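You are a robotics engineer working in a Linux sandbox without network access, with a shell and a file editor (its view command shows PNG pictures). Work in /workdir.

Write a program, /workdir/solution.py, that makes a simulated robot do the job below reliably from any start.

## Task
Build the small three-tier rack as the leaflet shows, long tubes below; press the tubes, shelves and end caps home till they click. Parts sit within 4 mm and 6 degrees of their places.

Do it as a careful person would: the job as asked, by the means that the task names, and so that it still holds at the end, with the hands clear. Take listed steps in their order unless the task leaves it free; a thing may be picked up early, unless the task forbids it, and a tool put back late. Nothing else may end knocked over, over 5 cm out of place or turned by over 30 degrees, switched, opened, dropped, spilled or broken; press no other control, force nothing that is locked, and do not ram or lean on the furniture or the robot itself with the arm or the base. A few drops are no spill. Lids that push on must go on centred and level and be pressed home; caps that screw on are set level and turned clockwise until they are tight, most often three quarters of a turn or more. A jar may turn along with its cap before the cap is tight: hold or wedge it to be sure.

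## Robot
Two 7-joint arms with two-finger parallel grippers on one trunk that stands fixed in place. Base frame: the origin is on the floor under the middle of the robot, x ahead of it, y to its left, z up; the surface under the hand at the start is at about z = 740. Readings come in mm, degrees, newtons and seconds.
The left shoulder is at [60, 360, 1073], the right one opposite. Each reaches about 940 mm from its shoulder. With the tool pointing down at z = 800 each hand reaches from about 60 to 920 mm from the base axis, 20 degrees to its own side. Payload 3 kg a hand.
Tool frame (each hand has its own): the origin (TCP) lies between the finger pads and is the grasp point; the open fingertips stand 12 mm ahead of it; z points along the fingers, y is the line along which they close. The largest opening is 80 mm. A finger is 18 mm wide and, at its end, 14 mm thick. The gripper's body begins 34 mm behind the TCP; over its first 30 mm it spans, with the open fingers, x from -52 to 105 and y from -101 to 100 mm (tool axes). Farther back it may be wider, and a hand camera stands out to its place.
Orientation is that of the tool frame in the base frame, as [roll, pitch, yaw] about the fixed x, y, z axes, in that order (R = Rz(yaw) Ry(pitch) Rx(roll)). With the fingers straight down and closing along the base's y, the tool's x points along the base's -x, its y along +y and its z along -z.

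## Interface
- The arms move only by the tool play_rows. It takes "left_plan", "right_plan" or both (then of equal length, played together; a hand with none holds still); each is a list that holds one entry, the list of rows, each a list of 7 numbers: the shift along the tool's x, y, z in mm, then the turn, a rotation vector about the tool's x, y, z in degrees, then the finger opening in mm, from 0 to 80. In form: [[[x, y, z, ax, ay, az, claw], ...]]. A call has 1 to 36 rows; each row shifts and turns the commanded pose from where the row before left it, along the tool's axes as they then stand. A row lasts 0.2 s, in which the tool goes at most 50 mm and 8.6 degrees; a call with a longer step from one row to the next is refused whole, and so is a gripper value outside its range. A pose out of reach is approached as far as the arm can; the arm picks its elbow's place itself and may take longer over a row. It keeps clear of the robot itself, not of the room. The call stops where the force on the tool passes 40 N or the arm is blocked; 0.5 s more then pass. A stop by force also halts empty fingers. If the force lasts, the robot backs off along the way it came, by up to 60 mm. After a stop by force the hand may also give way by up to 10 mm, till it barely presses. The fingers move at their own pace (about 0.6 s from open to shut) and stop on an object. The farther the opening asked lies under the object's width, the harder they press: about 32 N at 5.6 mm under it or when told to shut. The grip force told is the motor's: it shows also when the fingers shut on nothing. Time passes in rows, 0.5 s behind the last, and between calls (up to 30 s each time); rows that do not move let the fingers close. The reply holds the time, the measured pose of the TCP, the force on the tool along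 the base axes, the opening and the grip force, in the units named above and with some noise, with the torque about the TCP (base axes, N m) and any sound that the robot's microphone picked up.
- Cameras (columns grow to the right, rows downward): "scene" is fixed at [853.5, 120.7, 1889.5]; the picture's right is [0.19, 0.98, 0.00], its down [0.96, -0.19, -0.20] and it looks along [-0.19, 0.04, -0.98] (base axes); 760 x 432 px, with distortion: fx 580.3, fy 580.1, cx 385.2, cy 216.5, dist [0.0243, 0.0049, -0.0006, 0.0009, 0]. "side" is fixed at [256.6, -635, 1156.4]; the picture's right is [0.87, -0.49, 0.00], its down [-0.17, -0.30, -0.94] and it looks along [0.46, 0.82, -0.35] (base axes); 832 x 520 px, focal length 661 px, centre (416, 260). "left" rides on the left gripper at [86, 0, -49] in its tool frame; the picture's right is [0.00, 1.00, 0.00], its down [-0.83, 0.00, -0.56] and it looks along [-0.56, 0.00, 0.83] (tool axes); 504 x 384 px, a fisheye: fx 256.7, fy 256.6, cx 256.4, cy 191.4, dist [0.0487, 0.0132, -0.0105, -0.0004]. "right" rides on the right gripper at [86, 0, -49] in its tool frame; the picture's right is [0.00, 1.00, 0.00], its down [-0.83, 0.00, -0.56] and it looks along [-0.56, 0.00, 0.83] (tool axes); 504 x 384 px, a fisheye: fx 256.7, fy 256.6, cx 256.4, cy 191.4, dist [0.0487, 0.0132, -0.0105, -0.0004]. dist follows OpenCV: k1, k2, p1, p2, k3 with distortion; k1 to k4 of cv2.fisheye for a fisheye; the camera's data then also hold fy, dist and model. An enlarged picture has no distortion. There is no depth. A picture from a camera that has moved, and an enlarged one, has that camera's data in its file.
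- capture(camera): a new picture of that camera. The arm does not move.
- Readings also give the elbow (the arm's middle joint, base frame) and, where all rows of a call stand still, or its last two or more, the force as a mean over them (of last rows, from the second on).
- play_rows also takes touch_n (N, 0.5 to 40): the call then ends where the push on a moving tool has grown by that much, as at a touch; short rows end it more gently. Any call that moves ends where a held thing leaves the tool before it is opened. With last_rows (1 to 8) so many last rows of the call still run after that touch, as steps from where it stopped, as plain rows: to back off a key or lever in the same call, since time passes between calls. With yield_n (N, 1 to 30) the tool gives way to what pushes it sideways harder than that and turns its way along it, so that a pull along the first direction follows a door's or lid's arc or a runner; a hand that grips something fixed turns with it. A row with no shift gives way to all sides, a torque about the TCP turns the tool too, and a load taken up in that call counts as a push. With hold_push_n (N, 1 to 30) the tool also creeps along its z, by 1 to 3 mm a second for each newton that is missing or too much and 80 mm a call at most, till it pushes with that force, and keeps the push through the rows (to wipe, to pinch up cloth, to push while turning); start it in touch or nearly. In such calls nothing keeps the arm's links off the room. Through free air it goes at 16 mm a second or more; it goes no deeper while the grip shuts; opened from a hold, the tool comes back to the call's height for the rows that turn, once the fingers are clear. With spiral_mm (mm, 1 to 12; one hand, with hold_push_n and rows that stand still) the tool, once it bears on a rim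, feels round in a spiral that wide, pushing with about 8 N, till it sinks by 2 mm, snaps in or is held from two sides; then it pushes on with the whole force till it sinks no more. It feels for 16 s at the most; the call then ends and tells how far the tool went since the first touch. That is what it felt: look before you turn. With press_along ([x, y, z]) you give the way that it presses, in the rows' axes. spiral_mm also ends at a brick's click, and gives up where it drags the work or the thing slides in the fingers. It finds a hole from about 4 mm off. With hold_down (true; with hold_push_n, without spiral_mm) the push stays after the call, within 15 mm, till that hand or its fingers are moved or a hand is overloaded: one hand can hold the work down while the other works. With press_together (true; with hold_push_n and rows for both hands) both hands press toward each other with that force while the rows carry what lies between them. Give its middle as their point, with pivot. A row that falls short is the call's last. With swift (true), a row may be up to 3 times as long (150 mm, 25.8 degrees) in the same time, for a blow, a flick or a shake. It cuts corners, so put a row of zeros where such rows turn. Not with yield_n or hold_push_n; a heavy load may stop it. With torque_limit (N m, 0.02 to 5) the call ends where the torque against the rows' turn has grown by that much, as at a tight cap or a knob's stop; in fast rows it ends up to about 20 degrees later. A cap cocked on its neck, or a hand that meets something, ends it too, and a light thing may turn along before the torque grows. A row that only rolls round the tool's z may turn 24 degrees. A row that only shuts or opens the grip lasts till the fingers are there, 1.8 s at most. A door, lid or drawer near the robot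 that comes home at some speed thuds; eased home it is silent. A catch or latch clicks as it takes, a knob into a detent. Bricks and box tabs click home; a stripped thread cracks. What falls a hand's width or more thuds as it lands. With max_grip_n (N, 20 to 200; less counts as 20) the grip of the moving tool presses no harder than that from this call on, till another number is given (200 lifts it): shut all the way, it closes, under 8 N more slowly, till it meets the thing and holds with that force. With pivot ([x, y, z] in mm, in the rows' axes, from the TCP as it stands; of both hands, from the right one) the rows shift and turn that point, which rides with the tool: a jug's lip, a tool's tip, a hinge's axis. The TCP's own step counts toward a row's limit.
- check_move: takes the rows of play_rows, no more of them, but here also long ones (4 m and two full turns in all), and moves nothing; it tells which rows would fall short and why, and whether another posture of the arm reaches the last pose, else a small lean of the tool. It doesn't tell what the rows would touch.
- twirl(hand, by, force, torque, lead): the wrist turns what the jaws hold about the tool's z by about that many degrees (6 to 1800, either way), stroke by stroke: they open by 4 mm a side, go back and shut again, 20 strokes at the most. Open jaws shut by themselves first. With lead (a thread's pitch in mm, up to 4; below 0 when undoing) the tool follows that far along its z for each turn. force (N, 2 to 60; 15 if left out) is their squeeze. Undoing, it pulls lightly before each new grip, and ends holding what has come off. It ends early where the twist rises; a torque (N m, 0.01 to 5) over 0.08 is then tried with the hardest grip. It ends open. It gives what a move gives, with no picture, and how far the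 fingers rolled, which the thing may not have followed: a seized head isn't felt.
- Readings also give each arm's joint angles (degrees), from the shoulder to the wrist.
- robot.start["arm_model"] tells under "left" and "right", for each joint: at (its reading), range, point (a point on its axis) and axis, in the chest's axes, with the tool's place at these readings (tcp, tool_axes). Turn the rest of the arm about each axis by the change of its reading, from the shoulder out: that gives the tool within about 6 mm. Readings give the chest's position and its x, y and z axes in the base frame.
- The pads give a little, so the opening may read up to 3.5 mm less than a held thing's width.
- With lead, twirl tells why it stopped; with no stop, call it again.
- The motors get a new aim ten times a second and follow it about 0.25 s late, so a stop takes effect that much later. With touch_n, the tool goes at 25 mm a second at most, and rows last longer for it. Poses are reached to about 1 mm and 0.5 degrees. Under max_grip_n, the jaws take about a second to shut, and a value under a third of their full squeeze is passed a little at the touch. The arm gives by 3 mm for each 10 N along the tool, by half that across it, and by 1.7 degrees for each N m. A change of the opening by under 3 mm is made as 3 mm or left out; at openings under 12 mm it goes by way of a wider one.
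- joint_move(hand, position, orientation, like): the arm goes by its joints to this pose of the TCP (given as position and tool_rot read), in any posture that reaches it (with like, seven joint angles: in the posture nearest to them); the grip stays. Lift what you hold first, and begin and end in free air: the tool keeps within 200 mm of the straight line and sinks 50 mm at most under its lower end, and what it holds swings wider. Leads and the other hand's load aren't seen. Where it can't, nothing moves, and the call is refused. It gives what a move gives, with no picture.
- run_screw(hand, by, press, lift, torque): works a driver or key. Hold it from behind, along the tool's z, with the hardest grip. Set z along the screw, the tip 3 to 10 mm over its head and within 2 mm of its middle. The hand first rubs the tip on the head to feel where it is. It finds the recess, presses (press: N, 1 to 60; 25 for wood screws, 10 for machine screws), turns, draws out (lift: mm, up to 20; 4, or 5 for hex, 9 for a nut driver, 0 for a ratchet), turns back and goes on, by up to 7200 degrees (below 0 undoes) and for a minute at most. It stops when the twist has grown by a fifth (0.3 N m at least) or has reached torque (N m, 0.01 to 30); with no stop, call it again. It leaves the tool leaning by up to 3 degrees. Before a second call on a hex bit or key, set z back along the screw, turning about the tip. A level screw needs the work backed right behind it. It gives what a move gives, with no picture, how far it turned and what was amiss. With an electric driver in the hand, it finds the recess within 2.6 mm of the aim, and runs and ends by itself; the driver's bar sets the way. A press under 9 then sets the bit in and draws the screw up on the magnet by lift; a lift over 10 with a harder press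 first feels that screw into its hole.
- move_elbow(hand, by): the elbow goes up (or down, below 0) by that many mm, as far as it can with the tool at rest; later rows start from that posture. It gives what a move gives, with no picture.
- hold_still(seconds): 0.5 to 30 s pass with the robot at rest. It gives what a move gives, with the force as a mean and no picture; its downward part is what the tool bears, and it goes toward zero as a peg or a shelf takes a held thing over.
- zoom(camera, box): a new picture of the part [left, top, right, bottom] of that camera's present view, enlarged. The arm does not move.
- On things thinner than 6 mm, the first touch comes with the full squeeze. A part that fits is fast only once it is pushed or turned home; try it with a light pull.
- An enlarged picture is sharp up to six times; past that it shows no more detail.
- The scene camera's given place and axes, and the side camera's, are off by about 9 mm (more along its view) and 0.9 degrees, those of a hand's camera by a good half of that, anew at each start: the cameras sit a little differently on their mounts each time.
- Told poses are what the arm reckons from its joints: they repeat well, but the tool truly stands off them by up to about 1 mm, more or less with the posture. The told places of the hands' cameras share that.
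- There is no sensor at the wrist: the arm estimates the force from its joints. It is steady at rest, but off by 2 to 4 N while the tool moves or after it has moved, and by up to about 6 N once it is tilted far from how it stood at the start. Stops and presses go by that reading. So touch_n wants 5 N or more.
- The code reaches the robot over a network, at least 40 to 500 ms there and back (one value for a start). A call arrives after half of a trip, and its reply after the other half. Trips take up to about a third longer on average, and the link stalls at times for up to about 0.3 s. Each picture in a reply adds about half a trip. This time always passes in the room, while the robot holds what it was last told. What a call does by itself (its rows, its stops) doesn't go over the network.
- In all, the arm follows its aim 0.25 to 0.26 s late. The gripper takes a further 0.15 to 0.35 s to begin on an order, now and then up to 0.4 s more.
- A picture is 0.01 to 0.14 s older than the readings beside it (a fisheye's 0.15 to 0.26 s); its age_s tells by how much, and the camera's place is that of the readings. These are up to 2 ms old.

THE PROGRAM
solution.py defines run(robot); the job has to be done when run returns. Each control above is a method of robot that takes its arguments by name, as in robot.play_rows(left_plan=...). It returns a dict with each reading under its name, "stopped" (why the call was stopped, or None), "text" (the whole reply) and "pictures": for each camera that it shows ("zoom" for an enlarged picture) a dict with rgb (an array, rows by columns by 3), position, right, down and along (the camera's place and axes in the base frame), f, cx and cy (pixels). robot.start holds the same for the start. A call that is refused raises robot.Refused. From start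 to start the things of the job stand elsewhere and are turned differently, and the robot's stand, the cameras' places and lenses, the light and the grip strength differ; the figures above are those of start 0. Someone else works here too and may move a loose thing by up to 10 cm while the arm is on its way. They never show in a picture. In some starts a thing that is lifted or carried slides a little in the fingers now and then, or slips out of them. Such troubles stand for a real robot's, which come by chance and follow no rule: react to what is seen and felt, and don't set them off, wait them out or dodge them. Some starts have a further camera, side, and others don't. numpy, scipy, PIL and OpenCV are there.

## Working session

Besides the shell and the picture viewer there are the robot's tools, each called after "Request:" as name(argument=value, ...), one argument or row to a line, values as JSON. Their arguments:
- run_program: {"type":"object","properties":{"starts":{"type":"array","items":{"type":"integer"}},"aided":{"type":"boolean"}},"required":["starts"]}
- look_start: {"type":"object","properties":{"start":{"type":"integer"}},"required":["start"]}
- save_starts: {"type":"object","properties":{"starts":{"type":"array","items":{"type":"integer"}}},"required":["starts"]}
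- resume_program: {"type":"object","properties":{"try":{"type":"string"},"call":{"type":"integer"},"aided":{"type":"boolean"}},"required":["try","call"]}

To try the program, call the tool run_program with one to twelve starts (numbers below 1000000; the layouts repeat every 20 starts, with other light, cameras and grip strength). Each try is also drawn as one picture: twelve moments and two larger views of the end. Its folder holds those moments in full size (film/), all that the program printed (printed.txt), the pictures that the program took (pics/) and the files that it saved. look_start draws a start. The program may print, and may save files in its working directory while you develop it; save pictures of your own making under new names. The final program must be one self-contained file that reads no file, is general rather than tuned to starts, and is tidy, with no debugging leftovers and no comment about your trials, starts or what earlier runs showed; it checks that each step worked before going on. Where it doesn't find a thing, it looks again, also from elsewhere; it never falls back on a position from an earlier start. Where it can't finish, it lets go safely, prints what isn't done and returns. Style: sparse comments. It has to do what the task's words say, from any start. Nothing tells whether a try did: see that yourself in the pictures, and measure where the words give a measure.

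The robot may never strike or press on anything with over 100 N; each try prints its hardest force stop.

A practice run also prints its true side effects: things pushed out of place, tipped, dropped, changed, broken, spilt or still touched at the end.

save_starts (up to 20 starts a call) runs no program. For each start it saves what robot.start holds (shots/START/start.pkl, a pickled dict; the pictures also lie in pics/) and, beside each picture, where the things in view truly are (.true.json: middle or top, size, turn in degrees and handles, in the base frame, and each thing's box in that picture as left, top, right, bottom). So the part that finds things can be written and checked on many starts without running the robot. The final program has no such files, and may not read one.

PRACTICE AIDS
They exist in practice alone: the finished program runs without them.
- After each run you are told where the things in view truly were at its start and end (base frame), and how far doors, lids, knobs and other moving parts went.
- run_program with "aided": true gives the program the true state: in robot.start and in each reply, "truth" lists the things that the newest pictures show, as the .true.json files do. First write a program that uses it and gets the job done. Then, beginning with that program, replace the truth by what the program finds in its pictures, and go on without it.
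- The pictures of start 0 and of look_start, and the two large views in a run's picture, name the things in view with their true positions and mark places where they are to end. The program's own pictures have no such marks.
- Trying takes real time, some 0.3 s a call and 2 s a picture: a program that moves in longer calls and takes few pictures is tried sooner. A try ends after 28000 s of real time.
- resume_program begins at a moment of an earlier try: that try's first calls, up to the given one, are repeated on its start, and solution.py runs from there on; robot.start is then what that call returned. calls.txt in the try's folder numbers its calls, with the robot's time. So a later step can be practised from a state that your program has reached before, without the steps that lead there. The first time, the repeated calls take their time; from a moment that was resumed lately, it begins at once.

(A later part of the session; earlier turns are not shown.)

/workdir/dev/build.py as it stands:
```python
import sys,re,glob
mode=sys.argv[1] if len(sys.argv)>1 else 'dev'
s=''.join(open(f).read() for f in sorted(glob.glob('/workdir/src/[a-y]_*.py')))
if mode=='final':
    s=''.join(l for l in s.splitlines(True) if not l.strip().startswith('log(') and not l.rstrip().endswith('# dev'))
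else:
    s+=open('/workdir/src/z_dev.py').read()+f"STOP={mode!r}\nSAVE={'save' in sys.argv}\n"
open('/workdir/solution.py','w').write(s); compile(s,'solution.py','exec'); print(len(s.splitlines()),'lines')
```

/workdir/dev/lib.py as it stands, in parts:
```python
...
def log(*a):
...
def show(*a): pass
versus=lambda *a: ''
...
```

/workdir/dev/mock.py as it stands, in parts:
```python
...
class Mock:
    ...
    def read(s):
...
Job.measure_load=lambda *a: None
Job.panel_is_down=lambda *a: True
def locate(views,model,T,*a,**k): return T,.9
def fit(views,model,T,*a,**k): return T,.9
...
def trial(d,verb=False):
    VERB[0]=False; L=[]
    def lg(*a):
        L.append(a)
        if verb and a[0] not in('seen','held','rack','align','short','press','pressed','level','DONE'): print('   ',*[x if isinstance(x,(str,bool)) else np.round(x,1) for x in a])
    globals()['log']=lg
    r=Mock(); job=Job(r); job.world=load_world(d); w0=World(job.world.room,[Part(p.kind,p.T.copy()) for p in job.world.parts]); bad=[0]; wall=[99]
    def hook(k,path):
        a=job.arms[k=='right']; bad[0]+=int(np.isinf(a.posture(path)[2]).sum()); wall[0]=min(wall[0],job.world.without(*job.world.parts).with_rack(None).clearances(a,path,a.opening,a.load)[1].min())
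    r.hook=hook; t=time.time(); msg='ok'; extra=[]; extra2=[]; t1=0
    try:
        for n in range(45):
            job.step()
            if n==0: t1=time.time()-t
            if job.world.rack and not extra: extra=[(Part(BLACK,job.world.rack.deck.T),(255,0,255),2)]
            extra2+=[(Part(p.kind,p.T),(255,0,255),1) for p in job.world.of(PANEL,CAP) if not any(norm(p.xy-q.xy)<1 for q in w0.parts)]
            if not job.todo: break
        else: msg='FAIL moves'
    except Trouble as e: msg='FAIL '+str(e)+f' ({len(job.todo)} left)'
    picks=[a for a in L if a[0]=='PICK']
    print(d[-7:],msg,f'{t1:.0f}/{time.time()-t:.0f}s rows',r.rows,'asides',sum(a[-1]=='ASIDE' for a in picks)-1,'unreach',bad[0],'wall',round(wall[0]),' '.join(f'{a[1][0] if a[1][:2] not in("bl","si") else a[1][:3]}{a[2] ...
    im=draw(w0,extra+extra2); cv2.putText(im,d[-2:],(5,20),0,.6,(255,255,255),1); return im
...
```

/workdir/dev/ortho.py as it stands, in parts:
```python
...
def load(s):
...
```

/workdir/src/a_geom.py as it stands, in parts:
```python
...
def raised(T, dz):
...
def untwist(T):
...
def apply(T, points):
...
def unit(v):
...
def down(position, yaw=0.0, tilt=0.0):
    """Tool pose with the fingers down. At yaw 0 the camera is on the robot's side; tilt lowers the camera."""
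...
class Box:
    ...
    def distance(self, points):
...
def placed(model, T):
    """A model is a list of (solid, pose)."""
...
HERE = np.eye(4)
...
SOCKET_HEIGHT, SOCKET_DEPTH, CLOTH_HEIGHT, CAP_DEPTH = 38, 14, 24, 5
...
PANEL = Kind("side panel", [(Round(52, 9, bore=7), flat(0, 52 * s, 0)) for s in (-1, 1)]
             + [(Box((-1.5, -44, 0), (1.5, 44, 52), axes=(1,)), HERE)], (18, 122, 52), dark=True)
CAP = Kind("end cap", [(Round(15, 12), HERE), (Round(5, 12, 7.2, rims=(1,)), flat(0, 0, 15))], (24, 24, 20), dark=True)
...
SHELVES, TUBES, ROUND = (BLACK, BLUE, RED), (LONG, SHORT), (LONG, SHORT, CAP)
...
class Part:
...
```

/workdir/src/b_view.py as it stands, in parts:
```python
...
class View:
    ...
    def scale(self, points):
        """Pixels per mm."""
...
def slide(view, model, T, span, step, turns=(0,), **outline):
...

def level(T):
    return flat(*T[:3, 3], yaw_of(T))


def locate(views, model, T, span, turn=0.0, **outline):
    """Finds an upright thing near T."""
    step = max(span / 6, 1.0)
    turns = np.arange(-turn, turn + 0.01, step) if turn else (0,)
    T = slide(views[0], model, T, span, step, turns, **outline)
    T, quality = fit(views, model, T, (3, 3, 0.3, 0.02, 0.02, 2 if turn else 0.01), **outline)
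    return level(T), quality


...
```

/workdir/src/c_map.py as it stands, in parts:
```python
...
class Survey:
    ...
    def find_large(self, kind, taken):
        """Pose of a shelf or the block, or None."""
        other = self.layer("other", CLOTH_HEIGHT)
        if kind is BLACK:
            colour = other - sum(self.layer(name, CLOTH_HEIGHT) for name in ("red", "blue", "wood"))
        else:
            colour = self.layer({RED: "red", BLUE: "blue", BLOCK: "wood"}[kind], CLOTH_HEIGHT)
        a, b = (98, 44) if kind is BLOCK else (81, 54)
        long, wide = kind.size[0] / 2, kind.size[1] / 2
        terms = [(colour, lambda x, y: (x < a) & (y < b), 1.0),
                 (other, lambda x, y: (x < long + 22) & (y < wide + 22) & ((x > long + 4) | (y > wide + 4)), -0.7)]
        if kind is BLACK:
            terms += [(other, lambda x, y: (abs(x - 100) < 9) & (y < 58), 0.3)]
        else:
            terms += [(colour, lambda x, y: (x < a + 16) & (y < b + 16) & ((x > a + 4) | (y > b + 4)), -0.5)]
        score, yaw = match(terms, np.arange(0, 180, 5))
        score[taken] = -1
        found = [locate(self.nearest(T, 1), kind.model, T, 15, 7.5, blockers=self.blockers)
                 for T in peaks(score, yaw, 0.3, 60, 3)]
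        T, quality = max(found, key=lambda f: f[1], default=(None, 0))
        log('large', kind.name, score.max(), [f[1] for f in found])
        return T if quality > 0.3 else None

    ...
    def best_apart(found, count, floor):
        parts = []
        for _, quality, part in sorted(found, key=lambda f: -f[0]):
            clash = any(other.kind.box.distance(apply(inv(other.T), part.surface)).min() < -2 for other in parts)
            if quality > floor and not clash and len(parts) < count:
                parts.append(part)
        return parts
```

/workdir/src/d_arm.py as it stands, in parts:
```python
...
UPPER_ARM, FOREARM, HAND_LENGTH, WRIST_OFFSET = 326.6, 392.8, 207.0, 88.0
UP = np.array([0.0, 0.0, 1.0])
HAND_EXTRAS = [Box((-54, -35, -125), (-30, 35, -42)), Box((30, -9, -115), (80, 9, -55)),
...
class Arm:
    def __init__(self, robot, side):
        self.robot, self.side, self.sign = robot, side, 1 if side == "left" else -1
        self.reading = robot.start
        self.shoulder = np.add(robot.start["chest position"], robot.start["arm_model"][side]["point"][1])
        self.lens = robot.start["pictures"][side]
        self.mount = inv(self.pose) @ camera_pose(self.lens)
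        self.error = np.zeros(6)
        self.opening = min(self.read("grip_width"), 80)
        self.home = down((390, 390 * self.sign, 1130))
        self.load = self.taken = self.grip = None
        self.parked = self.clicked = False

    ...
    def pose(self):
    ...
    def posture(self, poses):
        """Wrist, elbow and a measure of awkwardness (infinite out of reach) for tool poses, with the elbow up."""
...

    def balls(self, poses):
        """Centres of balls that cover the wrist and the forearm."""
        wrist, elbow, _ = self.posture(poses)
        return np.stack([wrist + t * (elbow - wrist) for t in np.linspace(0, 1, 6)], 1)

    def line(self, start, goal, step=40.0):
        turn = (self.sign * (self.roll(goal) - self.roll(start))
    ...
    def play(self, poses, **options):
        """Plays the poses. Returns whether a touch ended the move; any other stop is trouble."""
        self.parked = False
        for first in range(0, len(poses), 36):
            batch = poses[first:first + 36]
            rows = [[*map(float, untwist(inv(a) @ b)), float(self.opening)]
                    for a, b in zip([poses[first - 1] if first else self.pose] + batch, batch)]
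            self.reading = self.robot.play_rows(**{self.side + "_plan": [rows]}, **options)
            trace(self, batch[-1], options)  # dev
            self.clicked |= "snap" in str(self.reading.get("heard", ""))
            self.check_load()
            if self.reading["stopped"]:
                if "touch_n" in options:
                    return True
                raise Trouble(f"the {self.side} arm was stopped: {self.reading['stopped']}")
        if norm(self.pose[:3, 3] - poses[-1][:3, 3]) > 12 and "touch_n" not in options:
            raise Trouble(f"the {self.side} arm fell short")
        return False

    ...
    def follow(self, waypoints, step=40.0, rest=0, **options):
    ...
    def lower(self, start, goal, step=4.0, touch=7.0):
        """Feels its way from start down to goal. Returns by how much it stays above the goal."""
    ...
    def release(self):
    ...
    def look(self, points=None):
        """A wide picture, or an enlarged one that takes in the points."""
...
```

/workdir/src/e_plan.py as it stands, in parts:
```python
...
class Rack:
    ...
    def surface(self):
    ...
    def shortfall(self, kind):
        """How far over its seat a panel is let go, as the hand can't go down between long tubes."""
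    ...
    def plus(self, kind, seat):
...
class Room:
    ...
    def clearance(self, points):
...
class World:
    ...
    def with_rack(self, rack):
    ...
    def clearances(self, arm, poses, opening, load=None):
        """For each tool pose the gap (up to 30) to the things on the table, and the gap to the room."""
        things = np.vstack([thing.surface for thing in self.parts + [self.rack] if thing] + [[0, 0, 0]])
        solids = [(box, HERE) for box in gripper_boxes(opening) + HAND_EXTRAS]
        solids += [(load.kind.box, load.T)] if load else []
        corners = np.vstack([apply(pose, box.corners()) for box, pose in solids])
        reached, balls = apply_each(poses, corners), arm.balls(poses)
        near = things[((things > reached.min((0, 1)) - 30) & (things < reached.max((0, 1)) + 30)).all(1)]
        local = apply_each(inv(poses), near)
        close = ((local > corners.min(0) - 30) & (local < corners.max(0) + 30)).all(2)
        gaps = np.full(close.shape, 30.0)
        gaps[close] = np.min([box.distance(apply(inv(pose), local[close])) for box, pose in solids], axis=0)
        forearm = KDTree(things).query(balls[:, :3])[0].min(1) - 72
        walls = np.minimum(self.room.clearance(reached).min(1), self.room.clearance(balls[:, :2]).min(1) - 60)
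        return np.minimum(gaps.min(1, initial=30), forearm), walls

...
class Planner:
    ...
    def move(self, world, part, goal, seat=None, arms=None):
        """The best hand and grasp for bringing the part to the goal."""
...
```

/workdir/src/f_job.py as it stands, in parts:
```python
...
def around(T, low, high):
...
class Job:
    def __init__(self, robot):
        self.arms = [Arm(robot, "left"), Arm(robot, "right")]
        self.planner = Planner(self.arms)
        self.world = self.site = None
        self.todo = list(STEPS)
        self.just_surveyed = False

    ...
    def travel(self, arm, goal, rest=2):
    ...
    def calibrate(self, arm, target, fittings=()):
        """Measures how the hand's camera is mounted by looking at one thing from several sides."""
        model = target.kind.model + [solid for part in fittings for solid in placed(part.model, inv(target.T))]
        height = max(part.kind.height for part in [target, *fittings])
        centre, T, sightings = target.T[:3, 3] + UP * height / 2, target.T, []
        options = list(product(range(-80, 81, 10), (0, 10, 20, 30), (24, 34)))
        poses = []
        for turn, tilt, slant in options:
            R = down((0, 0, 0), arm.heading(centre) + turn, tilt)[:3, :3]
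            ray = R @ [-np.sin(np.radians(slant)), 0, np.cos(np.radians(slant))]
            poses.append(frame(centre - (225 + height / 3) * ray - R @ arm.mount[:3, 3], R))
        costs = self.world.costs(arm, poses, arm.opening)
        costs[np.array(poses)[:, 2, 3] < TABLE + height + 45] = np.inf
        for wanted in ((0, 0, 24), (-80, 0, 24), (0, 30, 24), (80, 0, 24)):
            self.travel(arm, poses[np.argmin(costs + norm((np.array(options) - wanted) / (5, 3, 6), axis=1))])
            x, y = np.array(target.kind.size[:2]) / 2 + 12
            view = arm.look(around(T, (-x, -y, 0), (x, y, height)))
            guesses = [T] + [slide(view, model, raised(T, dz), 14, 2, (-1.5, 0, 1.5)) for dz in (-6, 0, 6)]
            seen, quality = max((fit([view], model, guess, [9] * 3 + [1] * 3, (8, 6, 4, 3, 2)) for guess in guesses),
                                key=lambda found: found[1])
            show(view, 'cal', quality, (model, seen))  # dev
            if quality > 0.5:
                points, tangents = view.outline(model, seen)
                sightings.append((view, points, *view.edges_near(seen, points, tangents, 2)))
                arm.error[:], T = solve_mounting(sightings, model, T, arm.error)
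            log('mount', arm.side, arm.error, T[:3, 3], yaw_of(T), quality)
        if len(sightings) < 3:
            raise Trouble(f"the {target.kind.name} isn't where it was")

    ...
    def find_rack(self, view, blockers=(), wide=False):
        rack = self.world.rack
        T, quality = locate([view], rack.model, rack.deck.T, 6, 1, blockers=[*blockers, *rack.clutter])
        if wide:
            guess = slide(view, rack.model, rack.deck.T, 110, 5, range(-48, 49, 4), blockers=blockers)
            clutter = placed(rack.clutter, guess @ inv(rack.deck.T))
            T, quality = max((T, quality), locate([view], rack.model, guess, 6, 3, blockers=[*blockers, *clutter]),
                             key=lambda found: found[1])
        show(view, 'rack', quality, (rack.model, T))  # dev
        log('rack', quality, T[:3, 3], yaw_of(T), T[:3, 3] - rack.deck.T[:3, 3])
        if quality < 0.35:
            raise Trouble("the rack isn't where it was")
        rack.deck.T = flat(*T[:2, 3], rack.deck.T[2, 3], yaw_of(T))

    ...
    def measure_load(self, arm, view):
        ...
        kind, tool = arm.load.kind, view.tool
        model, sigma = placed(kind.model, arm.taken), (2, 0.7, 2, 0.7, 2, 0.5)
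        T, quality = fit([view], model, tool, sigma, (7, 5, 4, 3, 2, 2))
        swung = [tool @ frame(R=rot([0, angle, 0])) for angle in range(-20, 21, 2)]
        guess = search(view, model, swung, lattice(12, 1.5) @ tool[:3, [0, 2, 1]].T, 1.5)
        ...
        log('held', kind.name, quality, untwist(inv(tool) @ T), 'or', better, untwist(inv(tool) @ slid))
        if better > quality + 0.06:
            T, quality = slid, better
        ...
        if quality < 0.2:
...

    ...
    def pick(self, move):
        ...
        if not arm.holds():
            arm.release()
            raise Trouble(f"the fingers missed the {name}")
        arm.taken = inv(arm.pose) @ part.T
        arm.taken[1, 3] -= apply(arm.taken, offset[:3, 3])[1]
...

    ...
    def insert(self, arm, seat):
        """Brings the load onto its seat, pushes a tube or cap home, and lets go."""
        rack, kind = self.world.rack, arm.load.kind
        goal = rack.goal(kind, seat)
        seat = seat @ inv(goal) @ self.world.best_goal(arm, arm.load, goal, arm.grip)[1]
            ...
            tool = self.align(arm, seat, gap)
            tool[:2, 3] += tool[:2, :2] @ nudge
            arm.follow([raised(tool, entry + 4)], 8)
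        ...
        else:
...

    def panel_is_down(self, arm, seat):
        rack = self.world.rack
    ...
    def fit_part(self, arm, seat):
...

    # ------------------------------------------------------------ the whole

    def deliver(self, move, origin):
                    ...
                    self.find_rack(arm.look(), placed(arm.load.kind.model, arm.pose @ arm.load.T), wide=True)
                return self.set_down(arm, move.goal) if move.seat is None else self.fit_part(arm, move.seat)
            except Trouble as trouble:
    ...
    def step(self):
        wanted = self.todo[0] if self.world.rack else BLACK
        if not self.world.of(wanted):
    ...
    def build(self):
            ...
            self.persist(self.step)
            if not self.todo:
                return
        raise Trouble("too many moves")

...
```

View /workdir/v/t.png

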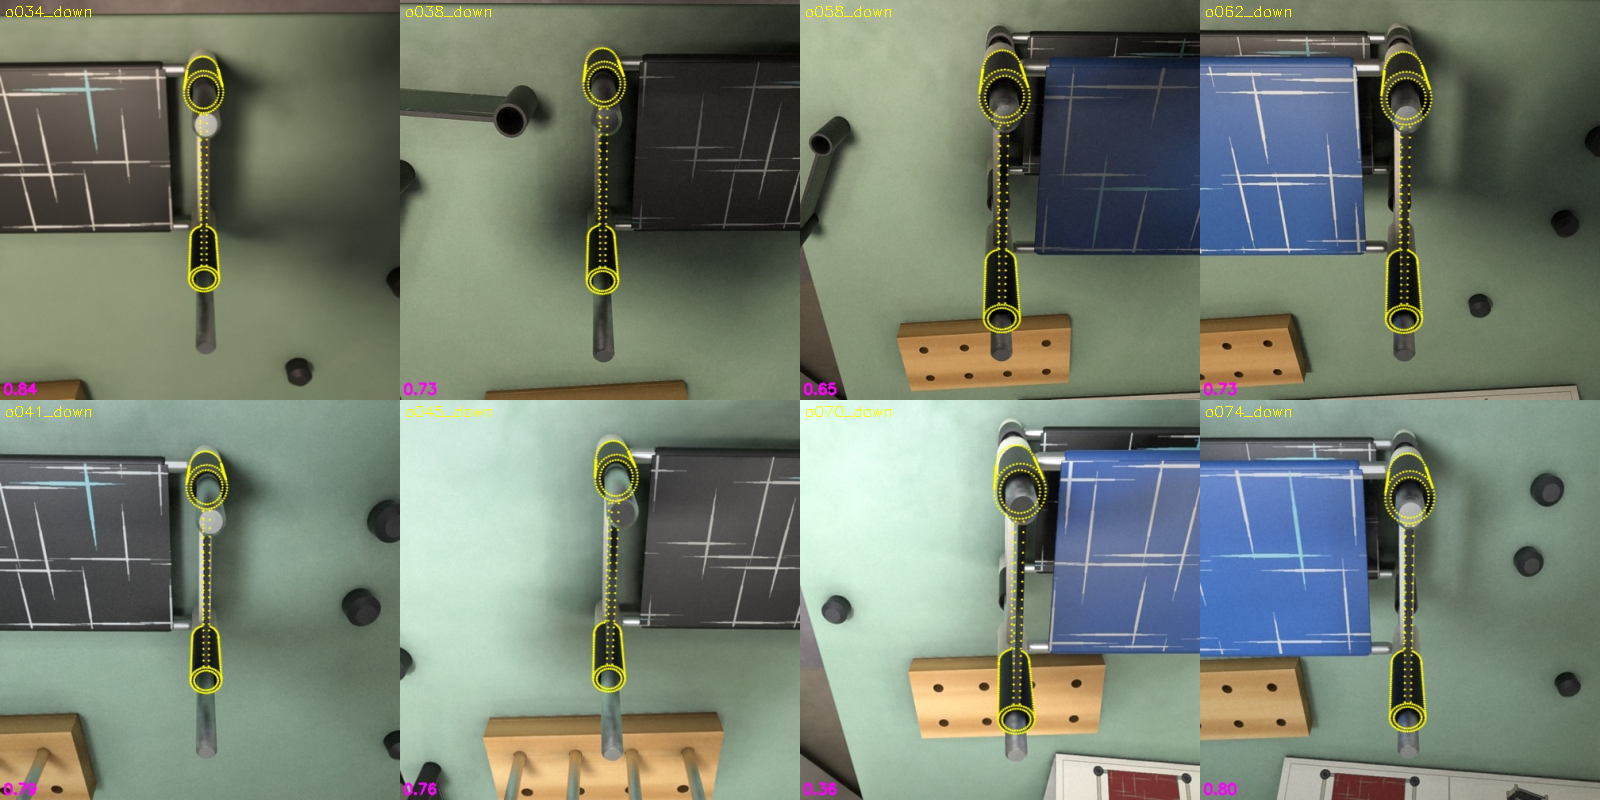

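```bash
cd /workdir && python3 - <<'EOF'
def sub(p,*pairs):
    s=open(p).read()
    for a,b in pairs:
        assert s.count(a)==1,(p,s.count(a),a)
        s=s.replace(a,b)
    open(p,'w').write(s)
open('/workdir/dev/sub.py','w').write('''def sub(p,*pairs):
    p='/workdir/'+p; s=open(p).read()
    for a,b in pairs:
        assert s.count(a)==1,(p,s.count(a),a)
        s=s.replace(a,b)
    open(p,'w').write(s)
def cut(p,a,b,new):
    p='/workdir/'+p; s=open(p).read(); assert s.count(a)==1,(a,s.count(a)); i=s.index(a); j=s.index(b,i+1) if b else len(s); open(p,'w').write(s[:i]+new+s[j:])
''')
exec(open('/workdir/dev/sub.py').read())
sub('src/b_view.py',("""    T = slide(views[0], model, T, span, step, turns, **outline)
    T, quality = fit(views, model, T, (3, 3, 0.3, 0.02, 0.02, 2 if turn else 0.01), **outline)
    return level(T), quality
""","""    sigma = (3, 3, 0.3, 0.02, 0.02, 2 if turn else 0.01)
    T, quality = likeliest(fit(views, model, guess, sigma, **outline)
                           for guess in (T, slide(views[0], model, T, span, step, turns, **outline)))
    return level(T), quality
"""),("""def level(T):""","""def likeliest(fits):
    return max(fits, key=lambda found: found[1], default=(None, 0))


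def level(T):"""))
sub('src/c_map.py',("""        T, quality = max(found, key=lambda f: f[1], default=(None, 0))
""","""        T, quality = likeliest(found)
"""),("""            clash = any(other.kind.box.distance(apply(inv(other.T), part.surface)).min() < -2 for other in parts)
""","""            inner = (part.surface + part.surface.mean(0)) / 2
            clash = any(other.kind.box.distance(apply(inv(other.T), inner)).min() < 0 for other in parts)
"""))
sub('src/d_arm.py',("""        self.load = self.taken = self.grip = None
""","""        self.load = self.taken = self.grip = self.pushing_at = None
"""),("""            rows = [[*map(float, untwist(inv(a) @ b)), float(self.opening)]
                    for a, b in zip([poses[first - 1] if first else self.pose] + batch, batch)]
""","""            start = poses[first - 1] if first else self.pose if self.pushing_at is None else self.pushing_at
            rows = [[*map(float, untwist(inv(a) @ b)), float(self.opening)] for a, b in zip([start] + batch, batch)]
"""),("""            self.clicked |=""","""            self.pushing_at = batch[-1] if "touch_n" in options and not self.reading["stopped"] else None
            self.clicked |="""),
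("""    def balls(self, poses):
        \"\"\"Centres of balls that cover the wrist and the forearm.\"\"\"
        wrist, elbow, _ = self.posture(poses)
        return np.stack([wrist + t * (elbow - wrist) for t in np.linspace(0, 1, 6)], 1)
""","""    def balls(self, poses):
        \"\"\"Centres of the FOREARM_BALLS. The forearm bulges out on the inner side of the wrist.\"\"\"
        wrist, elbow, _ = self.posture(poses)
        inner = self.sign * unit(np.cross(wrist - self.shoulder, UP))
        return np.stack([wrist + along * unit(elbow - wrist) + aside * inner for along, aside, _ in FOREARM_BALLS], 1)
"""),("""UP = np.array""","""FOREARM_BALLS = np.array([(0, 0, 66), (0, 75, 60), (75, 75, 56), (150, 55, 56), (220, 0, 72)])
UP = np.array"""))
sub('src/e_plan.py',("""        forearm = KDTree(things).query(balls[:, :3])[0].min(1) - 72
        walls = np.minimum(self.room.clearance(reached).min(1), self.room.clearance(balls[:, :2]).min(1) - 60)
""","""        forearm = (KDTree(things).query(balls)[0] - FOREARM_BALLS[:, 2]).min(1)
        walls = np.minimum(self.room.clearance(reached).min(1), self.room.clearance(balls[:, 0]) - 60)
"""))
sub('src/f_job.py',
("""            seen, quality = max((fit([view], model, guess, [9] * 3 + [1] * 3, (8, 6, 4, 3, 2)) for guess in guesses),
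                                key=lambda found: found[1])
""","""            seen, quality = likeliest(fit([view], model, guess, [9] * 3 + [1] * 3, (8, 6, 4, 3, 2)) for guess in guesses)
"""),
("""            T, quality = max((T, quality), locate([view], rack.model, guess, 6, 3, blockers=[*blockers, *clutter]),
                             key=lambda found: found[1])
""","""            T, quality = likeliest([(T, quality), locate([view], rack.model, guess, 6, 3, blockers=[*blockers, *clutter])])
"""),
("""        T, quality = fit([view], model, tool, sigma, (7, 5, 4, 3, 2, 2))
""","""        T, quality = fit([view], model, tool, sigma, (round(1.6 * view.scale(tool[:3, 3])), 6, 4, 3, 2, 2))
"""),
("if better > quality + 0.06:","if better > quality + 0.06 + 0.01 * norm(slid[:3, 3] - T[:3, 3]):"),
("tool[:2, :2] @ nudge","tool[:2, :2] @ nudge * (0.5 if kind is CAP else 1)"),
("""        self.world = self.site = None
""","""        self.world = self.site = self.to_press = None
"""),
("""        arm.release()
        arm.follow([raised(tool, entry * (kind is PANEL) + 45)], 15, rest=2 * (kind is PANEL))
""","""        self.count_in(kind, seat, arm.clicked)
        arm.release()
        arm.follow([raised(tool, entry * (kind is PANEL) + 45)], 15, rest=2 * (kind is PANEL))
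        if kind is PANEL and self.height_over_seat(arm, kind, seat)[0] > 4:
            self.to_press = Part(kind, seat)

    def count_in(self, kind, seat, clicked):
        self.world = self.world.with_rack(self.world.rack.plus(kind, seat))
        self.todo.pop(0)
        if kind is not PANEL and not clicked:
            self.to_press = Part(kind, HERE if kind in SHELVES else seat)
        log('DONE', kind.name, len(self.todo))
"""),
("""        rack, kind = self.world.rack, arm.load.kind
        goal = rack.goal""","""        rack, kind, arm.clicked = self.world.rack, arm.load.kind, False
        goal = rack.goal"""),
("else self.fit_part(arm, move.seat)","else self.insert(arm, move.seat)"),
("""        wanted = self.todo[0] if""","""        if self.to_press:
            return self.press(self.to_press)
        wanted = self.todo[0] if"""),
("""            if not self.todo:
                return
""","""            if not self.todo and not self.to_press:
                return
"""),("range(45)","range(60)"))
cut('src/f_job.py','    def panel_is_down','    # ------------------------------------------------------------ the whole','''    def height_over_seat(self, arm, kind, seat):
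        """How far over the seat a part is seen to rest, and how well it is seen."""
        rack = self.world.rack
        T = rack.deck.T @ seat
        view = arm.look(around(T, kind.box.lo - 12, kind.box.hi + (12, 12, 30)))
        seen, quality = likeliest(fit([view], kind.model, raised(T, dz), (1.5, 1.5, 2, 0.1, 0.1, 0.3), (4, 3, 2, 2),
                                      blockers=placed(rack.model, rack.deck.T))
                                  for dz in range(0, int(rack.shortfall(kind)) + 9, 4))
        show(view, 'down', quality, (kind.model, seen))  # dev
        log('down', quality, seen[2, 3] - T[2, 3], versus(kind, seen))
        return seen[2, 3] - T[2, 3], quality

    def press(self, part):
        """Presses a part that rests on its seat home with shut fingertips."""
        kind = part.kind
        top = apply(self.world.rack.deck.T @ part.T, UP * (CLOTH_HEIGHT if kind in SHELVES else kind.height))
        poses = np.array([down(top + 12 * UP, yaw) for yaw in range(0, 360, 10)])
        options = [(self.world.costs(arm, poses, 0, 45) + arm.parked, arm) for arm in self.arms]
        costs, arm = min(options, key=lambda option: option[0].min())
        tool = poses[costs.argmin()]
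        arm.opening, arm.clicked = 0, False
        self.travel(arm, raised(tool, 45), rest=0)
        for force in (28, 35):
            arm.follow([raised(tool, 14)], 15)
            arm.lower(raised(tool, 14), raised(tool, -20), 2, force)
            log('pressed', arm.clicked, arm.pose[2, 3] - tool[2, 3], arm.read('force'))
            if arm.clicked:
                break
        else:
            print(f"The {kind.name} was pressed, but no click was heard.")
        self.to_press = None
        arm.follow([raised(tool, 45)], 15)

''')
sub('dev/mock.py',("Job.panel_is_down=lambda *a: True","Job.height_over_seat=lambda *a: (0,1)"),("if not job.todo: break","if not job.todo and not job.to_press: break"))
EOF
OMP_NUM_THREADS=1 timeout 570 python3 dev/mock.py 2>&1 | sort | tail -40
```

```text
start40 ok 22/28s rows 1510 asides 3 unreach 0 wall 8 eL~1 blaL~2 sidL~S5 eL~3 lL4/30 lR6/15 lR4/20 lR4/25 sidR3 sidL3 bluL0 sL2/15 sR3 sR2/8 sR7/20 sidR3 sidR3 rL0 eL0 eL0 eL1 eL1
start41 ok 45/52s rows 1665 asides 5 unreach 0 wall 43 sidR~4 eR~3 eL~4 eL~4 blaL~0 eL~4 lR3/8 lR4/15 lR4/20 lR4/25 sidR4 sidR7 bluL3 sR2/8 sR2 sR1/8 sR10/8 sidR2 sidR3 rL0 eL0 eR1 eL1 eL1
start42 ok 19/28s rows 1608 asides 4 unreach 0 wall 34 sidL~4 eR~3 blaL~0 sidL~S19/15 lL0 lR1 lR0 lR0 sidL3 sidR5 bluL0 sL0 sL0 sR0 sR0 sidL2 sidR3 rL0 eR0 eL0 eL~4/8 eL0 eL1
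start43 ok 23/31s rows 1669 asides 5 unreach 0 wall 34 sidL~1 sidL~4 sidR~3 eL~6 blaL~0 eL~2 lR2/8 lR3/8 lR3/15 lR3/20 sidL3 sidR3 bluL1 sR0 sR1 sR1 sR3/8 sidL2 sidR2 rL1 eL0 eL1 eL2 eL2
start44 ok 14/19s rows 1505 asides 3 unreach 0 wall 48 sidL~2 sidL~5 blaL~0 eL~2 lL0 lL0 lR0 lR0 sidR3 sidL3 bluL4 sL0 sR0 sR2/8 sL1/8 sidL2 sidL3 rL1 eL0 eL1 eL1 eL2
start45 ok 20/27s rows 1556 asides 4 unreach 0 wall 14 sidL~4 eR~5 blaR~0 sidR~S9 eR~8 lR1 lR2 lR0 lR0 sidR3 sidL3 bluL3 sR1 sR2 sR0 sR0 sidL1 sidR2 rL0 eL0 eR0 eR1 eL1
start46 ok 20/28s rows 1648 asides 4 unreach 0 wall 39 sidL~3 sidL~3 blaL~2 sidL~S5 sidR~4 lR1 lL2/15 lR2/8 lR2/15 sidL3 sidR3 bluL4 sR0 sR1 sL0 sR2/8 sidL2 sidL3 rL1 eL0 eL1 eL1 eL2
start47 ok 22/29s rows 1704 asides 5 unreach 0 wall 18 sidR~3 eL~2 blaL~0 sidR~S8 eL~6 eL~2 lR0 lR2 lR0 lR0 sidR3 sidR4 bluL1 sR0 sL1 sR0 sR0 sidR2 sidR3 rL4/8 eL1 eL1 eL1 eL2
start48 ok 25/31s rows 1549 asides 4 unreach 0 wall 48 eL~6/8 eL~2 eL~4 blaL~0 sidL~S5 lR4/15 lR4/15 lR4/15 lR2/20 sidL3 sidR6 bluL1 sR1 sR1 sR1 sR1 sidR2 sidR2 rL1 eL0 eL1 eL1 eL2
start49 ok 19/26s rows 1695 asides 5 unreach 0 wall -7 sidL~3 eL~1 blaL~0 sidR~S7 sidL~3 eL~3 lR1 lR3/8 lR2/15 lR4/25 sidL3 sidR3 bluL1 sR1 sR2 sR1/8 sL4/20 sidL2 sidR2 rL0 eL0 eL0 eL1 eL1
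start50 ok 25/32s rows 1652 asides 6 unreach 0 wall 3 sidR~3 sidL~3 sidR~5 sidL~3 eL~4 blaL~1 eL~12/8 lR0 lR0 lR0 lR1/8 sidR3 sidL3 bluL2 sR0 sR0 sR0 sR2/15 sidR2 sidL2 rL2 eL0 eL1 eL2 eL2
start51 ok 23/31s rows 1608 asides 4 unreach 0 wall 30 eR~2 eL~4 blaL~0 sidL~S6 eL~6 lL0 lR0 lL1 lR0 sidR3 sidL7 bluL0 sL1 sR0 sR2 sR0 sidL2 sidR2 rL0 eL1 eL1 eR1 eL2
start52 ok 13/18s rows 1567 asides 3 unreach 0 wall 48 sidL~6 blaL~0 sidL~S4 sidL~5 lL0 lL0 lR0 lR1/8 sidL3 sidR4 bluL5 sR0 sR0 sL0 sL0 sidL2 sidL4 rL2 eL1 eL1 eL2 eL3
start53 ok 35/42s rows 1678 asides 5 unreach 0 wall 40 sidL~S5 sidR~5 sidL~2 eR~2 blaR~1 eL~2 lR0 lR0 lR0 lR0 sidL3 sidR4 bluL2 sR0 sR1 sR1 sR2/15 sidR1 sidL2 rL2 eR0 eL1 eL1 eL3
start54 ok 21/28s rows 1680 asides 5 unreach 1 wall 27 sidL~S4 sidR~4 sidR~3 blaL~1 sidR~3 eL~7/8 lR0 lR0 lL1 lL1/8 sidR3 sidL3 bluL2 sR0 sR1 sL1 sR2/15 sidR2 sidL2 rL2 eL1 eL0 eL2 eL2
start55 ok 22/30s rows 1602 asides 5 unreach 0 wall 39 sidR~1 sidL~3 sidL~2 blaL~0 eL~2 eR~2 lR0 lR2 lR0 lR0 sidR3 sidL3 bluL3 sR0 sR2 sR0 sR0 sidL2 sidL4 rL1 eR1 eL1 eL1 eL2
start56 ok 30/39s rows 1469 asides 3 unreach 0 wall 39 sidR~3 sidL~3 eL~5 blaL~0 lR0 lR1 lR0 lR0 sidR3 sidR4 bluL1 sR0 sR1 sR0 sR0 sidR2 sidL3 rL1 eL1 eL1 eL2 eL2
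start57 ok 19/25s rows 1463 asides 3 unreach 0 wall 25 sidL~3 eL~2 eL~4 blaL~0 lR1 lR0 lR0 lR0 sidR3 sidR4 bluL1 sL1 sR0 sR0 sR0 sidL1 sidR2 rL0 eL0 eL1 eL1 eL1
start58 ok 21/28s rows 1645 asides 5 unreach 0 wall 48 sidR~2 sidL~4 sidR~5 eL~4 blaL~0 eL~4 lR2 lR2 lR2 lR1/8 sidR3 sidR3 bluL1 sR1 sR1 sR0 sR1/8 sidL2 sidR2 rL1 eL0 eL0 eL1 eL1
start59 ok 22/30s rows 1660 asides 5 unreach 0 wall 48 sidR~3 sidL~3 eL~3 blaL~1 eR~7 eL~4 lR1 lR2 lR2/8 lR2/20 sidR3 sidL3 bluL1 sR0 sR1 sR0 sR2 sidR1 sidL3 rL1 eL0 eR1 eL1 eL1
```

```bash
cd /workdir && python3 dev/build.py dev save
```

```text
1617 lines
```

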